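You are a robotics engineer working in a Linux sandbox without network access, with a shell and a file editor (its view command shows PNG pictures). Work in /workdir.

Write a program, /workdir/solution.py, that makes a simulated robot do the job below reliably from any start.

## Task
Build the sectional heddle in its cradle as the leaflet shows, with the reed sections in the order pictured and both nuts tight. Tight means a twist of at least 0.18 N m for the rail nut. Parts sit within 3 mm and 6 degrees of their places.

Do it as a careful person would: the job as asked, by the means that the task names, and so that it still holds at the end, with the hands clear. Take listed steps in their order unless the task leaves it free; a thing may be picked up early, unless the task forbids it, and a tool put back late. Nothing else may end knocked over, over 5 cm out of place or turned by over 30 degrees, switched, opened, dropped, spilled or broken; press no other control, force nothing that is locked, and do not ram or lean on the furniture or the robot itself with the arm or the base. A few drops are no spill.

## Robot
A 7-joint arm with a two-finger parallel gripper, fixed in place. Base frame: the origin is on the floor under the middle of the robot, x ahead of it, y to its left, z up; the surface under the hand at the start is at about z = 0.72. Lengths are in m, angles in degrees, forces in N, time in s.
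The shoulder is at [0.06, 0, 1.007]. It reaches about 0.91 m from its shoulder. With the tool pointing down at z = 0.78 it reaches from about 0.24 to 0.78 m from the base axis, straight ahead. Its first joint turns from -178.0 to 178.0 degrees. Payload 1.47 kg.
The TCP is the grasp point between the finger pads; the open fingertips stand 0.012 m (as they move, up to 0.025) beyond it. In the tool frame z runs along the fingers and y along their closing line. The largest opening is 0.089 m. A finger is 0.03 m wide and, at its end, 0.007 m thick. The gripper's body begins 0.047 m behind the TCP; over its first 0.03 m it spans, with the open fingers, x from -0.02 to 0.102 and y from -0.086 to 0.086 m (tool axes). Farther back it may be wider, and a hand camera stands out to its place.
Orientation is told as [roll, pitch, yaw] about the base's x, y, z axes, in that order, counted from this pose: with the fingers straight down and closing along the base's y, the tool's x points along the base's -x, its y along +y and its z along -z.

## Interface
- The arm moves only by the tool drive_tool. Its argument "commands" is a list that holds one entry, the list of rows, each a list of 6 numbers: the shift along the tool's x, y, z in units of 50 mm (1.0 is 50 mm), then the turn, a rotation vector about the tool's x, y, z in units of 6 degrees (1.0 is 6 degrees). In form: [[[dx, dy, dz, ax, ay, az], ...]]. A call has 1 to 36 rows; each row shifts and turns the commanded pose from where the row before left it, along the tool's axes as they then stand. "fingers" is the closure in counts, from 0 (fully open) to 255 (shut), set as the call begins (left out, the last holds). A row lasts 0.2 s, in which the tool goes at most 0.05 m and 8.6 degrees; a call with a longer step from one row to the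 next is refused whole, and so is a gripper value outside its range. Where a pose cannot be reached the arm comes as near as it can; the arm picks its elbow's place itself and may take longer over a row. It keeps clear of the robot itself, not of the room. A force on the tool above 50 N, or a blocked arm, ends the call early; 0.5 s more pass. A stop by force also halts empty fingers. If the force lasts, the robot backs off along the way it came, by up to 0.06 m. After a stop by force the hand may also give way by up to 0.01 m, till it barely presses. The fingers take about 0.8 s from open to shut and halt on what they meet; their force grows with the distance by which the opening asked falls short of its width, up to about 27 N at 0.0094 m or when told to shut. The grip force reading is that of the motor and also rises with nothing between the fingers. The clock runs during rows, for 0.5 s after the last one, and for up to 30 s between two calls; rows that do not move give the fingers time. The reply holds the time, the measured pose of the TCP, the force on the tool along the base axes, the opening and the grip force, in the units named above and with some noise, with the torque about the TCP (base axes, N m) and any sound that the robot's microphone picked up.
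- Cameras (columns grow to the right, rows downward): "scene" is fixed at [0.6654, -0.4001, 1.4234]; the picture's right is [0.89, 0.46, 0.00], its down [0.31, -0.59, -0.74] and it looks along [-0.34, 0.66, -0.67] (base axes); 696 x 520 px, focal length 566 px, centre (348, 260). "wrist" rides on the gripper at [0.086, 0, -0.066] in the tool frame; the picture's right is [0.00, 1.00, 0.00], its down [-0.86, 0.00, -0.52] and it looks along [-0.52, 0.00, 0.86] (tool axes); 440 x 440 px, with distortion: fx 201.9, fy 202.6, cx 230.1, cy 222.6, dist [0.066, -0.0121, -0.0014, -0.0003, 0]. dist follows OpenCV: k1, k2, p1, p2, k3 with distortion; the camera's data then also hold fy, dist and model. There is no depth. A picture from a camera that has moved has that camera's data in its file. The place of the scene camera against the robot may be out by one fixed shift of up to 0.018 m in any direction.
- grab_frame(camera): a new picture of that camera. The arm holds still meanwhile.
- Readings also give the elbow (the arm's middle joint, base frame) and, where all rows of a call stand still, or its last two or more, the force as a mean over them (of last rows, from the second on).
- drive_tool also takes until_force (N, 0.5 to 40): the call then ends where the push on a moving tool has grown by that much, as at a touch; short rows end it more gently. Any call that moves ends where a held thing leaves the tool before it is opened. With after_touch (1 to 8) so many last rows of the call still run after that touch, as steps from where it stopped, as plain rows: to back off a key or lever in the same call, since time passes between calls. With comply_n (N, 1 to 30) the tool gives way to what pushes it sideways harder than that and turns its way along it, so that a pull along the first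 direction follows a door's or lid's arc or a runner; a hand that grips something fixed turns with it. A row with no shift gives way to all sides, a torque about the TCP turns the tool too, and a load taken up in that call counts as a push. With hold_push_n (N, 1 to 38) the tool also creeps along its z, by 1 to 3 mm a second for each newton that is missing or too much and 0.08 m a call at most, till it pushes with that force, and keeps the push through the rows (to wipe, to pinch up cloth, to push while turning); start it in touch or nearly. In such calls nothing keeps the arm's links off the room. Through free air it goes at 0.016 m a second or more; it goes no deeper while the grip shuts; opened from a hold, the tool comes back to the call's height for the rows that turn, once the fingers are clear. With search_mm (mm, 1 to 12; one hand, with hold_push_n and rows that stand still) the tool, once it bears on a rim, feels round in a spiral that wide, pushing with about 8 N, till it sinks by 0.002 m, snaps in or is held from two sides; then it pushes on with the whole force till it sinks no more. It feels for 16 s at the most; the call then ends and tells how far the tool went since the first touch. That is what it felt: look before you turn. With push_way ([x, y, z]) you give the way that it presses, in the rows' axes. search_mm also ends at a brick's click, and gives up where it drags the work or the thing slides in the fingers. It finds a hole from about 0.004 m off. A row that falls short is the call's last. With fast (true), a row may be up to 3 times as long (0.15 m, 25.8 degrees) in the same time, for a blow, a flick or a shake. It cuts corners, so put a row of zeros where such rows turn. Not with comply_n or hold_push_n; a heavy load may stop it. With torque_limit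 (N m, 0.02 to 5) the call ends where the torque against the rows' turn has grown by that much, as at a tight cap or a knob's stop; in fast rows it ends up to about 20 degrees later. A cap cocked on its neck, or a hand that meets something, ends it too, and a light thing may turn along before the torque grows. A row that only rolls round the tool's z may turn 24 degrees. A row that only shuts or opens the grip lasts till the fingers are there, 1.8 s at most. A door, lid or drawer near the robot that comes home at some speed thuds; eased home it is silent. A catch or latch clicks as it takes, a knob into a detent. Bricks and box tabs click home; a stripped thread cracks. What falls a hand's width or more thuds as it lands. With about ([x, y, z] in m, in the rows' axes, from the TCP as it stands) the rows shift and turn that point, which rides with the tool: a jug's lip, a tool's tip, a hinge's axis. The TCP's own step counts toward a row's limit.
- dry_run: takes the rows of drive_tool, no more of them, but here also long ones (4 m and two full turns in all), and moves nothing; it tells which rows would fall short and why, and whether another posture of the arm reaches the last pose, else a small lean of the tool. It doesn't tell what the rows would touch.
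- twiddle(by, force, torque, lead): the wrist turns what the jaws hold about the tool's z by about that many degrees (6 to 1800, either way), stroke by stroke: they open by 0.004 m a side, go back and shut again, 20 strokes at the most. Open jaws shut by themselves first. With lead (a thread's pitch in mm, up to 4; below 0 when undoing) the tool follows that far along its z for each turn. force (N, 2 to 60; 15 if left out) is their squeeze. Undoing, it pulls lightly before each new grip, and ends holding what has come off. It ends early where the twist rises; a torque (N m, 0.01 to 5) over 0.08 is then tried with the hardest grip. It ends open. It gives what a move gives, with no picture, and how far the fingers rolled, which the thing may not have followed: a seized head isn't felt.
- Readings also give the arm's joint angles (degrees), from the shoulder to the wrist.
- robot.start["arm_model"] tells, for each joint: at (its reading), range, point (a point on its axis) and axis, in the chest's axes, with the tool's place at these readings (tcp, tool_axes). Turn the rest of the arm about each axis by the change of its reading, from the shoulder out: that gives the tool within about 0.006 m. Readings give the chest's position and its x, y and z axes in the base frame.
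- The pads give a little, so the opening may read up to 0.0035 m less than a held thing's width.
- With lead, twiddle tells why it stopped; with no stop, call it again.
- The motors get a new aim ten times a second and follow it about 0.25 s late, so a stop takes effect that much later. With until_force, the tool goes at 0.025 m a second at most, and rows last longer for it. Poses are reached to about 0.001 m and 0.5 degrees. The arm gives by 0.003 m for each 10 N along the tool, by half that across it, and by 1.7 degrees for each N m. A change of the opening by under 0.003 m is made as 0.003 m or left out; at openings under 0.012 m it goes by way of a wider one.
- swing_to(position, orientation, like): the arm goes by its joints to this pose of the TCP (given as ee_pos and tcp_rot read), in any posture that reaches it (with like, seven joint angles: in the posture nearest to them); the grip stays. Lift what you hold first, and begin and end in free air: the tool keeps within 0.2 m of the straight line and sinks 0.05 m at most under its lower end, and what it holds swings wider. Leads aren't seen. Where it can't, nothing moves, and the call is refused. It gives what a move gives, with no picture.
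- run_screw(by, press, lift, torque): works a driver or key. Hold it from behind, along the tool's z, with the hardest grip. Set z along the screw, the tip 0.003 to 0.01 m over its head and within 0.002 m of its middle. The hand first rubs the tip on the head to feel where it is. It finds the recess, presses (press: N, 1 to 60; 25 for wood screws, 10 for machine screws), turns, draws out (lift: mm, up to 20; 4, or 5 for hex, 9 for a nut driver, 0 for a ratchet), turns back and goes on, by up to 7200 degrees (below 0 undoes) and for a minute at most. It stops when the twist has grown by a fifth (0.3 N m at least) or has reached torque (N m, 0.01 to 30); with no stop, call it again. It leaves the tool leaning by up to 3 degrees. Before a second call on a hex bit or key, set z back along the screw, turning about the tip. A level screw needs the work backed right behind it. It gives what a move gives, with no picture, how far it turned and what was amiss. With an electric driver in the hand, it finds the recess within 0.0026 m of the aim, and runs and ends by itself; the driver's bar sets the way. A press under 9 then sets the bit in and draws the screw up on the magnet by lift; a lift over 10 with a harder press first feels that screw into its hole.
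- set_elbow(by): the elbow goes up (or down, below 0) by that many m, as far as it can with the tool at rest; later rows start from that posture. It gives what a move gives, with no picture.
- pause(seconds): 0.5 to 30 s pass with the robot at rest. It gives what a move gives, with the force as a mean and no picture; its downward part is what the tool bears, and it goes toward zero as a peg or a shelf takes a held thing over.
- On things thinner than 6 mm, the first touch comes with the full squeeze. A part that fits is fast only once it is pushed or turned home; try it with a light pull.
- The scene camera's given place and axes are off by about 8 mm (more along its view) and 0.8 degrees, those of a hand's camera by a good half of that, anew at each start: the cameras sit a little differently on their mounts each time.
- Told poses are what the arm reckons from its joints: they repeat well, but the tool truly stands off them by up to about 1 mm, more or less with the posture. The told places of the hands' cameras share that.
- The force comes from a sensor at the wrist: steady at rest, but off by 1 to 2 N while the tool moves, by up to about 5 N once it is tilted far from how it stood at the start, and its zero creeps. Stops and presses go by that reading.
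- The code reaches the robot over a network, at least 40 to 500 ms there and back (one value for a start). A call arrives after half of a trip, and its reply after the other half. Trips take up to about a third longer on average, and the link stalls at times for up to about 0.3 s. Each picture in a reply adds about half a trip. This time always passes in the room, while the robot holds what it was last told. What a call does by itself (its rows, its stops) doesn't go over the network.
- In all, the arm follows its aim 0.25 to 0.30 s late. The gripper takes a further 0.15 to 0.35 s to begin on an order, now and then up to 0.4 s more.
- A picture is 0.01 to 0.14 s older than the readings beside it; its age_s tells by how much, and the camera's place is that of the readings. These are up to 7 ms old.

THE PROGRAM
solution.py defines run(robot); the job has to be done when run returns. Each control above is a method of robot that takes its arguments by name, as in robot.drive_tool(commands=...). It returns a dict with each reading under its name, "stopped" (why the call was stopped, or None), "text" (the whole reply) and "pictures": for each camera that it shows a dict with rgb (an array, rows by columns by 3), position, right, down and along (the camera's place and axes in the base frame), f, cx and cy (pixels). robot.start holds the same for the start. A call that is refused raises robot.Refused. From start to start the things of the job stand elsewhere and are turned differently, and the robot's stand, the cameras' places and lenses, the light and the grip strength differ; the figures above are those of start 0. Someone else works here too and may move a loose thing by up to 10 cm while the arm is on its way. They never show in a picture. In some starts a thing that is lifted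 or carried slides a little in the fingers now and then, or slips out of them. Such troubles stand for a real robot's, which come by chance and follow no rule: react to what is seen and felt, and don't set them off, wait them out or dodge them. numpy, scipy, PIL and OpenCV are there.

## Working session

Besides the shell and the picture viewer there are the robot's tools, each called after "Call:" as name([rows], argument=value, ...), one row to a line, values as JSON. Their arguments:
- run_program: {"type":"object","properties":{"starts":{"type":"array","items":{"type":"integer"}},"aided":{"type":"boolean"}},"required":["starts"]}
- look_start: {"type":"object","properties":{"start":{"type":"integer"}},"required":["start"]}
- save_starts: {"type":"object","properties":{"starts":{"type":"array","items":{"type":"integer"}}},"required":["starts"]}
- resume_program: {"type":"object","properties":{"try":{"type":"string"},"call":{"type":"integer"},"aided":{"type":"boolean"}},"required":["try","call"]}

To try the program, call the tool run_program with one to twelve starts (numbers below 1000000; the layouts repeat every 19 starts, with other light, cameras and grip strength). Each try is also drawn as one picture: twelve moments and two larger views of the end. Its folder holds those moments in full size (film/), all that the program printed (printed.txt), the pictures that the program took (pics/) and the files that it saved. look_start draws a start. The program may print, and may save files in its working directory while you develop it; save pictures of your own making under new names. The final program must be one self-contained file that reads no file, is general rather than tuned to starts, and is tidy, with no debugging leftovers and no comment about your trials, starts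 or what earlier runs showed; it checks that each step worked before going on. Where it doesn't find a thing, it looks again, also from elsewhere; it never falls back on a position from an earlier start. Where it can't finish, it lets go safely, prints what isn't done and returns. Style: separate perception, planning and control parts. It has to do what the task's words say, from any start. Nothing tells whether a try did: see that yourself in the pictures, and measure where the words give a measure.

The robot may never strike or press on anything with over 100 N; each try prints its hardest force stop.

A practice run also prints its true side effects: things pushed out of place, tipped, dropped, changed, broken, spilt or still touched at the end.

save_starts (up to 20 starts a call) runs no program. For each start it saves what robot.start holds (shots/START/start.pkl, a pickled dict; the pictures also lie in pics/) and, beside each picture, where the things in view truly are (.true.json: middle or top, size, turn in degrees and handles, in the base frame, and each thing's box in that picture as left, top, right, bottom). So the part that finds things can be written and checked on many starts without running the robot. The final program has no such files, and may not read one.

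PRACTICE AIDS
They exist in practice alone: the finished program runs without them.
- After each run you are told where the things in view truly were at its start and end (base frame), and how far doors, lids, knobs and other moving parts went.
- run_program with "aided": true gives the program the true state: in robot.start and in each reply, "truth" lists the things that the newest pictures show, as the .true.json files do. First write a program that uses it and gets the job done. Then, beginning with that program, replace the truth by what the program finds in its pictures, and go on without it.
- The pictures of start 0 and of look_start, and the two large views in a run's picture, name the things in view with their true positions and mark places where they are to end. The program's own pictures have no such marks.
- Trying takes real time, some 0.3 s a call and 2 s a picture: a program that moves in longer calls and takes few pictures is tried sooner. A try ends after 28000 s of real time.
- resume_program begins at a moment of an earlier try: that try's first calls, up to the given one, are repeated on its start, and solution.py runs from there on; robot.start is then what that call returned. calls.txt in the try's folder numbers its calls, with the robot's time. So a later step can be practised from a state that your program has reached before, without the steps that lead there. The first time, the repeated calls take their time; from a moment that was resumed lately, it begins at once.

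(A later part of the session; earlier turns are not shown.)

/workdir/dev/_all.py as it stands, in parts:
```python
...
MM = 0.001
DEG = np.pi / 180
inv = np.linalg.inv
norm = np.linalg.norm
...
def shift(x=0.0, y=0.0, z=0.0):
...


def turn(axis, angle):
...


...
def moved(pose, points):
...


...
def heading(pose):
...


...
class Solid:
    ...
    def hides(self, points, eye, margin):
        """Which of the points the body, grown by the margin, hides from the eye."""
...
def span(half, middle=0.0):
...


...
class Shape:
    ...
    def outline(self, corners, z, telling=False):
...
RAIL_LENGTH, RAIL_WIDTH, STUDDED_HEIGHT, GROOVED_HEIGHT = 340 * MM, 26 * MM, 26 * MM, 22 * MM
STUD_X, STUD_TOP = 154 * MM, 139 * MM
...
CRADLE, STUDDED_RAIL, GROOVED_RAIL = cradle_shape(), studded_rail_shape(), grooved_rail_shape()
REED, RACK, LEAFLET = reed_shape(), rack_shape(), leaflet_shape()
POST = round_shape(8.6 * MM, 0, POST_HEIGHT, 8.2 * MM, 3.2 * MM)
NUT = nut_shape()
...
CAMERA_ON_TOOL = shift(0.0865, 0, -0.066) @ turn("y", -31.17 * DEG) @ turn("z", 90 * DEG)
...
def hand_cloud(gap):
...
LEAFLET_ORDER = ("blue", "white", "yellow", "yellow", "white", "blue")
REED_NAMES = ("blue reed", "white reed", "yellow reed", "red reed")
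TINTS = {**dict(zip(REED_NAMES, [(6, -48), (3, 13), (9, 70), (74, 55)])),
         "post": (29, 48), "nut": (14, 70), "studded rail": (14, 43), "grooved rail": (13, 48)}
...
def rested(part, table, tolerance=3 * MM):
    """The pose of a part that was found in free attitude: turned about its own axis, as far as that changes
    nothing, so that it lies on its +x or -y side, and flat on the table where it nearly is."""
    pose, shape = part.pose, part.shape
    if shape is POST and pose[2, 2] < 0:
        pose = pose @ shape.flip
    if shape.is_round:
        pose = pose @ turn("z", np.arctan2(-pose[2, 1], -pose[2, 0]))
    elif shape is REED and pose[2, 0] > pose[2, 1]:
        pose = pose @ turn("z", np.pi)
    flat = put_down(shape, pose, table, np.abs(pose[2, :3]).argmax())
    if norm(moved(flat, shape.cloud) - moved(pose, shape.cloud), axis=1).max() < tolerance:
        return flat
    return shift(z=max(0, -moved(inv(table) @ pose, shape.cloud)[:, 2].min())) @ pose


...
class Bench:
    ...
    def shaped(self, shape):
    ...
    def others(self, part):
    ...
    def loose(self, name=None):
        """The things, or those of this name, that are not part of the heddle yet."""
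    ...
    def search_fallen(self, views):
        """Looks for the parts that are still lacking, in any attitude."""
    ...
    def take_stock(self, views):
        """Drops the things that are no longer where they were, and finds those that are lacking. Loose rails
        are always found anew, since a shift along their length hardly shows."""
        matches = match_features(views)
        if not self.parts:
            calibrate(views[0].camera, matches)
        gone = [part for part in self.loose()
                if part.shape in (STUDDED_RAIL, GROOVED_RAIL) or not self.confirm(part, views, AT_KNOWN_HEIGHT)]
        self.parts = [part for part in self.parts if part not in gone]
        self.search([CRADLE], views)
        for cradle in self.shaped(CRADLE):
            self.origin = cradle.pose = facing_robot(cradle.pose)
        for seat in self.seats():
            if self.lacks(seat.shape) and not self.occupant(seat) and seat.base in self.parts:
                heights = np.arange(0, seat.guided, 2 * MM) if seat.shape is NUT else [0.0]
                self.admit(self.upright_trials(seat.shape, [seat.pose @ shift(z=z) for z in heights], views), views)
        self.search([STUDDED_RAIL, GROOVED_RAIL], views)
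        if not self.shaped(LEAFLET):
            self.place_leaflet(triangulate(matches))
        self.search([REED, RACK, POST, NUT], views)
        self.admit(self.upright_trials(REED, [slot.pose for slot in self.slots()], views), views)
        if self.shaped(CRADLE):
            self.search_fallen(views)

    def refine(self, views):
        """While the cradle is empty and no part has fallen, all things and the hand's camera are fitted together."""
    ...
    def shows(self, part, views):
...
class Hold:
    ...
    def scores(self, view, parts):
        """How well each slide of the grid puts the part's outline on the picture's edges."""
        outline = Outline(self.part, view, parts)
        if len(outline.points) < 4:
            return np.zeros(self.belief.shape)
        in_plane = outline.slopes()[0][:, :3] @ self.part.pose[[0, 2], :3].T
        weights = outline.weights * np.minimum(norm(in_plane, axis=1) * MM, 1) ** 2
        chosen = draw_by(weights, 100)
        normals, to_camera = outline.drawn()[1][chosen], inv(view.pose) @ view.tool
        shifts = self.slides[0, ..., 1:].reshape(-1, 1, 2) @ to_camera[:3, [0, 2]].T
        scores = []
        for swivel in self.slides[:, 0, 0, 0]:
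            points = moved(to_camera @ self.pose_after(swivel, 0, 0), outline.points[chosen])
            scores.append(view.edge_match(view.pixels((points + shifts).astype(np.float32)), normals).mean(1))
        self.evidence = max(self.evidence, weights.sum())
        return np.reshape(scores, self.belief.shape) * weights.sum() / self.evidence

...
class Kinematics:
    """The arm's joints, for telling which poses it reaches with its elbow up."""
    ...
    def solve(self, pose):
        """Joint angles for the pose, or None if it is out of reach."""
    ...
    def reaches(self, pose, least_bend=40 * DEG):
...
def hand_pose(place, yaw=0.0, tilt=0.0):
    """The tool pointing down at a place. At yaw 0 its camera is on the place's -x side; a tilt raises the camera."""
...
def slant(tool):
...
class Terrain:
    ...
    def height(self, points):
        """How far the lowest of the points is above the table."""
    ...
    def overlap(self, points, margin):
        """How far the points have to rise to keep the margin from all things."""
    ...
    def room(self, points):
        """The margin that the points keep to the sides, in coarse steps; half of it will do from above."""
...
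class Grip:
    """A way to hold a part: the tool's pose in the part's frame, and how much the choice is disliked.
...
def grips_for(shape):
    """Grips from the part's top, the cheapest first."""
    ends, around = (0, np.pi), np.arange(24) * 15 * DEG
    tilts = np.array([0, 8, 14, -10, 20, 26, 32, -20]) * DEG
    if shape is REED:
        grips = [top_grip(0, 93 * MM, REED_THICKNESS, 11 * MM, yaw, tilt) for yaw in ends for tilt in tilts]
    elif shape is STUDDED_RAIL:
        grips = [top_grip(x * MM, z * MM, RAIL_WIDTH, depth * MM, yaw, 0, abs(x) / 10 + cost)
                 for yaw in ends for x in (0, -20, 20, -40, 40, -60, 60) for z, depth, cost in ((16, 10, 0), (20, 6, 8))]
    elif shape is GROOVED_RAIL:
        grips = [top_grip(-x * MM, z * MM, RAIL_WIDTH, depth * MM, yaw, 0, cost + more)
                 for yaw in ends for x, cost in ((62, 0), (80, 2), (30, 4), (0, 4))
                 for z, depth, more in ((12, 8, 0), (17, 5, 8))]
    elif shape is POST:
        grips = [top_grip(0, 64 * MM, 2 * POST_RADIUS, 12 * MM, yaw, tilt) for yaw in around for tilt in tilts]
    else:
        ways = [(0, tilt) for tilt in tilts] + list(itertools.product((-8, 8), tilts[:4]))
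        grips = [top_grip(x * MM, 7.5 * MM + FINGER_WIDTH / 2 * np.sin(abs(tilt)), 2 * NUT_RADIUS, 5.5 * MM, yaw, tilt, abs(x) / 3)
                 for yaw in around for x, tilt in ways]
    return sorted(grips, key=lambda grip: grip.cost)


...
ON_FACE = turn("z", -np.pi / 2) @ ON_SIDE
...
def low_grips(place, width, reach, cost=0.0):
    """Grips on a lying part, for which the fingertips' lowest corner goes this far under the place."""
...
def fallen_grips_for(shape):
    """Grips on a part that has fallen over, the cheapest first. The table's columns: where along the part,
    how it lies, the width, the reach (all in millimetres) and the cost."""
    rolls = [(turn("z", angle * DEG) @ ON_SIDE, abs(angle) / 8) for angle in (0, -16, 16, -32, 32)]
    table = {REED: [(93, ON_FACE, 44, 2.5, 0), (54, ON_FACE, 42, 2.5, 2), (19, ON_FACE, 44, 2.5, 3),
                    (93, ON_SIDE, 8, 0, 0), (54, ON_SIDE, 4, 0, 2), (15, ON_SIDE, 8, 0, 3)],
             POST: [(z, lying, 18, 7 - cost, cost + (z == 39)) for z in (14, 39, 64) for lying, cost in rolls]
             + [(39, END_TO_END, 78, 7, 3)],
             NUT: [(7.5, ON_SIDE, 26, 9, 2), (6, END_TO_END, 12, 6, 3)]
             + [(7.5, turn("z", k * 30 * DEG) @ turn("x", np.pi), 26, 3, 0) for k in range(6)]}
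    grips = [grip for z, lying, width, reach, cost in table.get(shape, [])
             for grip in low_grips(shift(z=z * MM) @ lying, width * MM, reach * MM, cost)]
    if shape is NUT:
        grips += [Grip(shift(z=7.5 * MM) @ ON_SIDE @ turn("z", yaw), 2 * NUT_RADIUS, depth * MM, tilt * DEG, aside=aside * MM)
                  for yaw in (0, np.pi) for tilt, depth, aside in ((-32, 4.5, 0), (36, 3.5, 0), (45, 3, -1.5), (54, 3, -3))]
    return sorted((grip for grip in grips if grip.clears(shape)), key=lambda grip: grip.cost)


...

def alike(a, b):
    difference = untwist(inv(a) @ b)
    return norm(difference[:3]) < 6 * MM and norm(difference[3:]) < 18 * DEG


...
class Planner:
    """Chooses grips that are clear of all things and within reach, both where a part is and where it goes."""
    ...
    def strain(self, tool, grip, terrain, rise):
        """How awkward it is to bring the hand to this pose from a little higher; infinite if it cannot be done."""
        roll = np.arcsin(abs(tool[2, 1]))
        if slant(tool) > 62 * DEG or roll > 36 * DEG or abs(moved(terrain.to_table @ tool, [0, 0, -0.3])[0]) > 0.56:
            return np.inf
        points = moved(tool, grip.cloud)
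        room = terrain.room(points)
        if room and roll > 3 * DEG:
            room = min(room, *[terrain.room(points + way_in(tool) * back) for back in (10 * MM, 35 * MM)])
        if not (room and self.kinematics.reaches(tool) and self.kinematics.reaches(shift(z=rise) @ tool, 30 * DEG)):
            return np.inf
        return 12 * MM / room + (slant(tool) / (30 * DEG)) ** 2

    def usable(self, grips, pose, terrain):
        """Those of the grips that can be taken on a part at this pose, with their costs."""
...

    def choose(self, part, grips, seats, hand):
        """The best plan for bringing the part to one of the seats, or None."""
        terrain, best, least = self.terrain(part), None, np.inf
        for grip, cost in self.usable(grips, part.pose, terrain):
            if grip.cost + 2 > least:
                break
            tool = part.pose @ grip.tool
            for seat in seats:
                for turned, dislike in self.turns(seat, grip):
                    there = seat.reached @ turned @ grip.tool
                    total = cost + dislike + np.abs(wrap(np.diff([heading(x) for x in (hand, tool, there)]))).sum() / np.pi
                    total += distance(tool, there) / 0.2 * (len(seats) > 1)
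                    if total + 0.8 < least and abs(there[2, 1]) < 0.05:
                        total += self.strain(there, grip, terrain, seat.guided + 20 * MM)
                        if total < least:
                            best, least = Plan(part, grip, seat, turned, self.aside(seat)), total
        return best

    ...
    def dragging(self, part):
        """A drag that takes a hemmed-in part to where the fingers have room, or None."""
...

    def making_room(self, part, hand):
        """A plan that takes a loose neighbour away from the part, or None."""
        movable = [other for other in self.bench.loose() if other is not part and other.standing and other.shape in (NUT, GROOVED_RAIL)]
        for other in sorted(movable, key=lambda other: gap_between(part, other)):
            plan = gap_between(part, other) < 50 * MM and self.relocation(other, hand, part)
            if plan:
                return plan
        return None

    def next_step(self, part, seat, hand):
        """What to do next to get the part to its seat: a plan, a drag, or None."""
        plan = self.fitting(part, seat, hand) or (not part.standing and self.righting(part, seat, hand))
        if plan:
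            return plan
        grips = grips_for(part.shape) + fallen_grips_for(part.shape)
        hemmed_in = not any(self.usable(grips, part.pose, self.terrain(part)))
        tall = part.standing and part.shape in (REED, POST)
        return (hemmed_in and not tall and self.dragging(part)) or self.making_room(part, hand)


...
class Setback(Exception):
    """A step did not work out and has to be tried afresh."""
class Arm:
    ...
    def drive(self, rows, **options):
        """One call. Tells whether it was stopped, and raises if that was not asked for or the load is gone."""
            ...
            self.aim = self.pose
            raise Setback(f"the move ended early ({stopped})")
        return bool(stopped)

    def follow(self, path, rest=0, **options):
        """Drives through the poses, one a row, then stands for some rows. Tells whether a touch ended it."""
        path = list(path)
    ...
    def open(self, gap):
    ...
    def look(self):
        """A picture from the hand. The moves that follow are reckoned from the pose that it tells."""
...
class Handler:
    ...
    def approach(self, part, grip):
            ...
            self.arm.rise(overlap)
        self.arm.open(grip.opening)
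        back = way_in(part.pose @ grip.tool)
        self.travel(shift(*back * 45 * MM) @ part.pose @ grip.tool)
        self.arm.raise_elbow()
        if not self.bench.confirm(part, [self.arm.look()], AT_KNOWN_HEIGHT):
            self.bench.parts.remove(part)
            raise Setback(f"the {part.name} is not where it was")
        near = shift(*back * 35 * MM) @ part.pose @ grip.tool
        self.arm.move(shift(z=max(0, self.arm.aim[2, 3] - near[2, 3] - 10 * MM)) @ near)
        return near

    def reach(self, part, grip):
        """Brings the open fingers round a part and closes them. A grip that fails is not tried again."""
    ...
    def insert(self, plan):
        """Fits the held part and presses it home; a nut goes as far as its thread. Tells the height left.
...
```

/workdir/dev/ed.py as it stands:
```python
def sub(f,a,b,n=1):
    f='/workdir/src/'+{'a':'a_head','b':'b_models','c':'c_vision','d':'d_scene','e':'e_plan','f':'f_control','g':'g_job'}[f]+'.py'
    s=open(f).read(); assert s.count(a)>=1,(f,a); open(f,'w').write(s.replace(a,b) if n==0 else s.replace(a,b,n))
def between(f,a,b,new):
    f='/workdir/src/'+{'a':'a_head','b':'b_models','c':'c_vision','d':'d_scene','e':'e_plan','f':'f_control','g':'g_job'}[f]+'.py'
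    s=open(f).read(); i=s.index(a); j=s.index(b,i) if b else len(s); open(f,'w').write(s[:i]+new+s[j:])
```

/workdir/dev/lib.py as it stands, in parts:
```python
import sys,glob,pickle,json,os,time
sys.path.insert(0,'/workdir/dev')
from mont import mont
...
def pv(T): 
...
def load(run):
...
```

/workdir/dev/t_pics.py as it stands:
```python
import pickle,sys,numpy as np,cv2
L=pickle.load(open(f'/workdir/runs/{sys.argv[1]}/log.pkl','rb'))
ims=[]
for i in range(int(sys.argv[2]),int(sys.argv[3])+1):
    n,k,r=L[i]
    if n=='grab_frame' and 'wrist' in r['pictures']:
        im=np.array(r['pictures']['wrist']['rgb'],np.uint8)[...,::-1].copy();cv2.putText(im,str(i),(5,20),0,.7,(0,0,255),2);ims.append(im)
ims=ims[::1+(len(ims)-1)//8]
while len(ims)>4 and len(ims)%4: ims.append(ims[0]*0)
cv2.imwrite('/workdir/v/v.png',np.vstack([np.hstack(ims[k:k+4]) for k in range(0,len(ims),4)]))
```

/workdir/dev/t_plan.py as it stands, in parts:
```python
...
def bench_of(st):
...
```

```bash
cd /workdir && cat > /tmp/e4.py <<'E'
import sys;sys.path.insert(0,'/workdir/dev')
from ed import *
sub('e','roll = np.arcsin(abs(tool[2, 1]))','roll = np.arcsin(min(abs(tool[2, 1]), 1))')
# hold: no slide is believed while most of the part is hidden
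sub('d','''        if len(outline.points) < 4:
            return np.zeros(self.belief.shape)
''','''        if outline.weights.sum() < 10:
            return np.zeros(self.belief.shape)
''')
# spare reeds stay as obstacles
sub('d','''        if self.shaped(CRADLE):
            self.search_fallen(views)
''','''        if self.shaped(CRADLE):
            self.search_fallen(views)
        self.parts += [part for part in gone if part.name == SPARE][:2 - len(self.loose(SPARE))]
''')
sub('d','''are always found anew, since a shift along their length hardly shows."""''','''are always found anew, since a shift along their length hardly shows; a spare reed that does not show
        is still kept clear of."""''')
sub('d','''REED_NAMES = ("blue reed", "white reed", "yellow reed", "red reed")
''','''SPARE = "red reed"
REED_NAMES = ("blue reed", "white reed", "yellow reed", SPARE)
''')
# prefer slots in sight
sub('e','''                        total += self.strain(there, grip, terrain, seat.guided + 20 * MM)
''','''                        total += self.strain(there, grip, terrain, seat.guided + 20 * MM)
                        total += 15 * (len(seats) > 1 and self.out_of_sight(seat, there, part))
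''')
sub('e','''    def choose(self, part''','''    def out_of_sight(self, seat, tool, part):
        """Whether other things hide the seat from the hand's camera."""
        mouth, eye = moved(seat.pose, [[0, 0, seat.guided + 5 * MM]]), (tool @ CAMERA_ON_TOOL)[:3, 3]
        return any(solid.hides(moved(inv(other.pose), mouth), moved(inv(other.pose), eye), 0)[0]
                   for other in self.bench.others(part) for solid in other.shape.solids)

    def choose(self, part''')
sub('e','''        tall = part.standing and part.shape in (REED, POST)
        return (hemmed_in and not tall and self.dragging(part)) or self.making_room(part, hand)''',
'''        drag = not (part.standing and part.shape in (REED, POST)) and self.dragging(part)
        return (hemmed_in and drag) or self.making_room(part, hand) or (not part.standing and drag)''')
sub('f','''        self.arm.open(grip.opening)
        for rise in 45 * MM, 30 * MM:
            self.arm.rise(rise, 3)
            if self.bench.shows(part, [self.arm.look()]):
                return
        self.bench.parts.remove(part)
''','''        self.bench.parts.remove(part)
        self.arm.open(grip.opening)
        for rise in 45 * MM, 30 * MM:
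            self.arm.rise(rise, 3)
            if self.bench.shows(part, [self.arm.look()]):
                return self.bench.parts.append(part)
''')
sub('f','''            raise Setback(f"the move ended early ({stopped})")
''','''            raise Setback(f"the move ended early ({stopped})")
        if not options and norm(self.reply["wrist_force"]) > 15:
            self.aim = self.pose
            raise Setback("the hand presses on something")
''')
# toppled studded rail
sub('d','elif shape is REED and pose[2, 0] > pose[2, 1]:','elif shape in (REED, STUDDED_RAIL) and pose[2, 0] > pose[2, 1]:')
sub('e','''    if shape is NUT:
        grips += [Grip(''','''    if shape is STUDDED_RAIL:
        grips += [grip for x, z in itertools.product(span(STUD_X), (60, 80, 100))
                  for grip in low_grips(shift(x, 0, z * MM) @ ON_FACE, 6 * MM, 7 * MM, (100 - z) / 20)]
    if shape is NUT:
        grips += [Grip(''')
sub('e','''def alike(a, b):''','''class Tip:
    """How the toppled studded rail is stood up by a stud: the grip, and the poses that the rail passes."""

    def __init__(self, part, grip, poses):
        self.part, self.grip, self.poses = part, grip, poses


def alike(a, b):''')
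sub('e','''    def making_room(''','''    def tipping(self, rail):
        """A way to turn the toppled studded rail about its bar till it falls back on its foot, or None."""
        terrain, bar, poses = self.terrain(rail), shift(z=STUDDED_HEIGHT / 2), []
        roll = np.arctan2(rail.pose[2, 1], rail.pose[2, 2])
        for angle in np.linspace(0, roll - np.sign(roll) * 7 * DEG, 30):
            pose = rail.pose @ bar @ turn("x", -angle) @ inv(bar)
            points = moved(pose, rail.shape.cloud)
            poses.append(shift(z=max(terrain.overlap(points, 0), -terrain.height(points))) @ pose)
        ways = [(cost + sum(self.strain(pose @ grip.tool, grip, terrain, 45 * MM) for pose in poses[1::7]), grip)
                for grip, cost in self.usable(fallen_grips_for(rail.shape), rail.pose, terrain)]
        cost, grip = min(ways, key=lambda way: way[0], default=(np.inf, None))
        return Tip(rail, grip, poses) if cost < np.inf and abs(roll) > 20 * DEG else None

    def making_room(''')
E
python3 /tmp/e4.py; cat > dev/t_tip.py <<'E'
from lib import *
from t_plan import bench_of
for st in range(19):
    kin=Kinematics(pickle.load(open(f'/workdir/shots/{st}/start.pkl','rb')));out=[]
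    for v,z,ang in (43,12.5,-71),(60,12,-55),(-45,13,97),(-10,22,99),(20,22,-80):
        b=bench_of(st);o=b.origin;p=b.shaped(STUDDED_RAIL)[0]
        p.pose=o@shift(0,v*MM,z*MM)@turn('x',ang*DEG);p.pose=rested(p,o)
        pl=Planner(kin,b);t=pl.tipping(p)
        if not t: out.append('none/%d'%len(list(pl.usable(fallen_grips_for(p.shape),p.pose,pl.terrain(p)))));continue
        T=[x@t.grip.tool for x in (t.poses[0],t.poses[-1])]
        out.append('z%d t%d %d>%d j6 %d>%d'%(moved(t.grip.tool,t.grip.pads)[2]/MM,t.grip.tilt/DEG,*[slant(x)/DEG for x in T],*[kin.solve(x)[5]/DEG for x in T]))
    print(st,' | '.join(out),flush=True)
E
python3 dev/t_tip.py
```

```text
0 none/36 | none/48 | none/22 | none/32 | none/44
1 none/56 | z100 t24 10>58 j6 56>26 | none/82 | none/100 | none/74
2 z100 t24 4>58 j6 70>37 | z80 t45 10>38 j6 77>19 | z100 t36 42>46 j6 34>108 | z80 t45 54>37 j6 43>102 | z80 t24 13>58 j6 79>39
3 z100 t24 4>58 j6 55>40 | z80 t45 10>38 j6 61>18 | z100 t36 42>46 j6 36>96 | none/79 | z80 t24 13>58 j6 64>42
4 none/34 | none/40 | none/26 | none/46 | none/38
5 z80 t24 4>58 j6 72>32 | z100 t36 1>47 j6 71>18 | none/26 | none/14 | none/76
6 z100 t24 4>58 j6 55>40 | z80 t45 10>38 j6 61>18 | z100 t36 42>46 j6 37>96 | none/3 | z80 t24 13>58 j6 64>42
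7 none/36 | none/48 | none/36 | none/58 | none/44
8 z100 t24 4>58 j6 53>39 | z80 t45 10>38 j6 59>16 | none/26 | none/64 | none/60
9 z80 t24 4>58 j6 71>33 | z100 t36 1>47 j6 69>18 | none/32 | none/18 | none/76
10 none/40 | none/52 | z100 t36 42>46 j6 27>116 | none/12 | none/52
11 z100 t24 4>58 j6 70>37 | z80 t45 10>38 j6 77>19 | z100 t36 42>46 j6 34>108 | z80 t45 54>37 j6 43>102 | z80 t24 13>58 j6 79>39
12 none/26 | none/46 | none/20 | none/16 | none/40
13 none/40 | none/52 | none/30 | none/48 | none/52
14 none/34 | none/40 | none/12 | none/14 | none/38
15 none/42 | z100 t24 10>58 j6 51>25 | none/38 | none/0 | none/58
16 none/38 | none/50 | none/29 | none/45 | none/50
17 none/40 | none/52 | none/8 | none/36 | none/52
18 z100 t24 4>58 j6 70>37 | z80 t45 10>38 j6 77>19 | z100 t45 51>37 j6 44>95 | none/35 | z80 t24 13>58 j6 79>39
```

```bash
cd /workdir && cat > /tmp/t4.py <<'E'
import sys;sys.path.insert(0,'/workdir/dev')
from lib import *
from t_plan import bench_of
for st in (0,1,4,7,10,12,13,14,15,16,17):
    kin=Kinematics(pickle.load(open(f'/workdir/shots/{st}/start.pkl','rb')));out=[]
    b=bench_of(st);o=b.origin;p=b.shaped(STUDDED_RAIL)[0]
    pl=Planner(kin,b);t=pl.terrain(p)
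    cl=np.vstack([hand_cloud(.02),hand_cloud(.006)])
    for u in (-.154,.154):
      for z in (.06,.09):
        def tool(theta,ln):
            pt=o@shift(u,.055+(z-.013)*np.sin(theta*DEG),.015+(z-.013)*np.cos(theta*DEG))
            return hand_pose(pt,90*DEG,ln*DEG)@shift(z=-.018)
        a=[ln for ln in range(-10,40,2) if t.room(moved(tool(71,ln),cl)) and kin.reaches(tool(71,ln))]
        e=[ln for ln in range(-62,0,2) if kin.reaches(tool(10,ln))]
        f=[ln for ln in range(-62,0,2) if t.room(moved(tool(10,ln),cl))]
        out.append('%s %s/%s'%(a[-1:],e[:1],f[:1]))
    print(st,(o[:2,3]*1000).round(),round((np.arctan2(o[1,3],o[0,3]-.06)-heading(o))/DEG-90),' | '.join(out),flush=True)
E
python3 /tmp/t4.py
```

```text
0 [417. 304.] -5 [] [-62]/[-60] | [] [-62]/[-62] | [-4] [-62]/[-58] | [-6] [-62]/[-62]
1 [382. 481.] 11 [-2] [-62]/[-60] | [-8] [-62]/[-62] | [] []/[-60] | [] []/[-62]
4 [382. 339.] 2 [-8] [-62]/[-60] | [-10] [-62]/[-62] | [] [-62]/[-60] | [] [-62]/[-62]
7 [417. 304.] -5 [] [-62]/[-60] | [] [-62]/[-62] | [-4] [-62]/[-60] | [-6] [-62]/[-62]
10 [382. 410.] 7 [-2] [-62]/[-56] | [-6] [-62]/[-62] | [] [-20]/[-48] | [] [-24]/[-62]
12 [460. -30.] -4 [-10] [-62]/[-60] | [] [-62]/[-62] | [0] [-62]/[-54] | [-2] [-62]/[-62]
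13 [382. 410.] 7 [-2] [-62]/[-60] | [-6] [-62]/[-62] | [] [-20]/[-54] | [] [-22]/[-62]
14 [382. 339.] 2 [-8] [-62]/[-60] | [-10] [-62]/[-62] | [] [-62]/[-54] | [] [-62]/[-62]
15 [417. 445.] 6 [-8] [-62]/[-54] | [-10] [-62]/[-62] | [] [-24]/[-54] | [] [-26]/[-62]
16 [452. 410.] 1 [] [-62]/[-60] | [] [-62]/[-62] | [] [-62]/[-60] | [] [-62]/[-62]
17 [382. 410.] 7 [-2] [-62]/[-60] | [-6] [-62]/[-62] | [] [-20]/[-56] | [] [-22]/[-62]
```

```bash
cd /workdir && cat > /tmp/t4.py <<'E'
import sys;sys.path.insert(0,'/workdir/dev')
from lib import *
from t_plan import bench_of
for st in (0,4,12,16):
    kin=Kinematics(pickle.load(open(f'/workdir/shots/{st}/start.pkl','rb')));out=[]
    b=bench_of(st);o=b.origin;p=b.shaped(STUDDED_RAIL)[0]
    pl=Planner(kin,b);t=pl.terrain(p)
    cl=np.vstack([hand_cloud(.02),hand_cloud(.006)])
    for u in (-.154,.154):
        z=.06
        def tool(theta,ln):
            pt=o@shift(u,.055+(z-.013)*np.sin(theta*DEG),.015+(z-.013)*np.cos(theta*DEG))
            return hand_pose(pt,90*DEG,ln*DEG)@shift(z=-.018)
        f=lambda j: 'none' if j is None else '%d,%d,%d'%tuple(j[3:6]/DEG)
        print(st,u,'start',[(ln,t.room(moved(tool(71,ln),cl))*1000,f(kin.solve(tool(71,ln)))) for ln in range(-10,31,10)])
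        print(st,u,'  end',[(ln,t.room(moved(tool(10,ln),cl))*1000,f(kin.solve(tool(10,ln)))) for ln in range(-60,-19,10)])
E
python3 /tmp/t4.py | sed 's/np.float64//g'
```

```text
0 -0.154 start [(-10, (14.0), '113,-4,26'), (0, (14.0), '101,0,42'), (10, (8.0), '87,2,59'), (20, 0.0, '69,3,77'), (30, 0.0, '38,4,100')]
0 -0.154   end [(-60, (8.0), '137,-156,38'), (-50, (14.0), '130,-150,21'), (-40, (14.0), '124,-132,8'), (-30, (14.0), '128,-78,3'), (-20, (14.0), '130,-20,11')]
0 0.154 start [(-10, (14.0), '107,6,28'), (0, (14.0), '95,0,45'), (10, (8.0), '81,-3,62'), (20, 0.0, '61,-5,80'), (30, 0.0, 'none')]
0 0.154   end [(-60, 0.0, '132,141,38'), (-50, (14.0), '126,133,24'), (-40, (14.0), '123,112,12'), (-30, (14.0), '125,70,8'), (-20, (14.0), '124,25,15')]
4 -0.154 start [(-10, (14.0), '109,-6,27'), (0, (14.0), '98,0,44'), (10, (8.0), '83,3,61'), (20, 0.0, '64,4,79'), (30, 0.0, 'none')]
4 -0.154   end [(-60, (8.0), '133,-146,38'), (-50, (14.0), '128,-139,23'), (-40, (14.0), '124,-118,11'), (-30, (14.0), '126,-73,6'), (-20, (14.0), '126,-24,13')]
4 0.154 start [(-10, (14.0), '111,5,26'), (0, (14.0), '100,0,43'), (10, (8.0), '85,-2,60'), (20, 0.0, '67,-4,78'), (30, 0.0, '31,-5,103')]
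4 0.154   end [(-60, (8.0), '135,151,38'), (-50, (14.0), '129,144,22'), (-40, (14.0), '124,125,9'), (-30, (14.0), '127,75,4'), (-20, (14.0), '128,22,12')]
12 -0.154 start [(-10, (14.0), '128,-7,19'), (0, (14.0), '118,0,35'), (10, (8.0), '106,2,51'), (20, 0.0, '93,4,67'), (30, 0.0, '77,5,83')]
12 -0.154   end [(-60, (4.0), '149,-151,43'), (-50, (8.0), '143,-148,27'), (-40, (14.0), '137,-135,12'), (-30, (14.0), '137,-97,4'), (-20, (14.0), '142,-32,7')]
12 0.154 start [(-10, (14.0), '123,9,22'), (0, (14.0), '113,0,37'), (10, (8.0), '102,-4,52'), (20, 0.0, '88,-6,68'), (30, 0.0, '71,-8,85')]
12 0.154   end [(-60, 0.0, '144,139,44'), (-50, (4.0), '140,134,28'), (-40, (14.0), '135,119,15'), (-30, (14.0), '136,85,8'), (-20, (14.0), '137,35,11')]
16 -0.154 start [(-10, (14.0), '80,-3,40'), (0, (14.0), '62,0,59'), (10, (8.0), 'none'), (20, 0.0, 'none'), (30, 0.0, 'none')]
16 -0.154   end [(-60, (8.0), '112,-147,29'), (-50, (8.0), '107,-133,15'), (-40, (14.0), '106,-97,7'), (-30, (14.0), '109,-43,9'), (-20, (14.0), '103,-14,22')]
16 0.154 start [(-10, (14.0), '83,3,39'), (0, (14.0), '65,0,58'), (10, (8.0), 'none'), (20, 0.0, 'none'), (30, 0.0, 'none')]
16 0.154   end [(-60, (8.0), '114,152,29'), (-50, (14.0), '107,139,14'), (-40, (14.0), '106,101,5'), (-30, (14.0), '111,43,7'), (-20, (14.0), '105,12,20')]
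```

```bash
cd /workdir && cat > /tmp/t5.py <<'E'
import sys;sys.path.insert(0,'/workdir/dev')
from lib import *
from t_plan import bench_of
for st in range(19):
    b=bench_of(st);o=inv(b.origin)
    print(st,[(pv(o@p.pose)[[0,1,5]]).round().tolist() for p in b.shaped(STUDDED_RAIL)+b.shaped(GROOVED_RAIL)])
E
python3 /tmp/t5.py; grep -c . runs/012_start1/out.txt; ls runs/012_start1; cat runs/012_start1/printed.txt | head
```

```text
0 [[-46.0, 96.0, 4.0], [-3.0, -135.0, -169.0]]
1 [[-22.0, 89.0, 6.0], [39.0, -121.0, 163.0]]
2 [[-37.0, 90.0, 3.0], [41.0, -133.0, -1.0]]
3 [[41.0, 79.0, 3.0], [46.0, -100.0, -6.0]]
4 [[36.0, 81.0, 1.0], [-52.0, -149.0, 169.0]]
5 [[0.0, 106.0, 0.0], [-23.0, -109.0, 171.0]]
6 [[-8.0, 69.0, 1.0], [-32.0, -84.0, 0.0]]
7 [[38.0, 86.0, -4.0], [-12.0, -152.0, -6.0]]
8 [[6.0, 80.0, 3.0], [31.0, -150.0, 4.0]]
9 [[6.0, 87.0, 4.0], [-16.0, -87.0, 6.0]]
10 [[-41.0, 95.0, 1.0], [-17.0, -88.0, 5.0]]
11 [[-30.0, 94.0, 2.0], [39.0, -127.0, 2.0]]
12 [[-18.0, 82.0, -4.0], [39.0, -87.0, -1.0]]
13 [[-48.0, 108.0, -1.0], [2.0, -120.0, 11.0]]
14 [[-5.0, 101.0, 1.0], [-19.0, -107.0, -174.0]]
15 [[47.0, 70.0, 1.0], [9.0, -87.0, 180.0]]
16 [[37.0, 89.0, -1.0], [40.0, -111.0, 173.0]]
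17 [[42.0, 102.0, -2.0], [3.0, -117.0, 6.0]]
18 [[-26.0, 100.0, 0.0], [-25.0, -126.0, 170.0]]
153
calls.txt
film
film.png
log.pkl
out.txt
pics
printed.txt
solution.py
Setback: the part is not in the fingers. | Setback: not found: studded rail. | Setback: not found: studded rail. | Setback: not found: studded rail. | Setback: not found: studded rail. | Setback: not found: studded rail. | Setback: not found: studded rail. | Setback: not found: studded rail. | Not done: studded rail, blue reed, white reed, yellow reed, yellow reed, white reed, blue 
cpu 93.35792981899999 calls 222
```

```bash
cd /workdir && python3 dev/t_pics.py 012_start1 36 50
```

```text
(no output)
```

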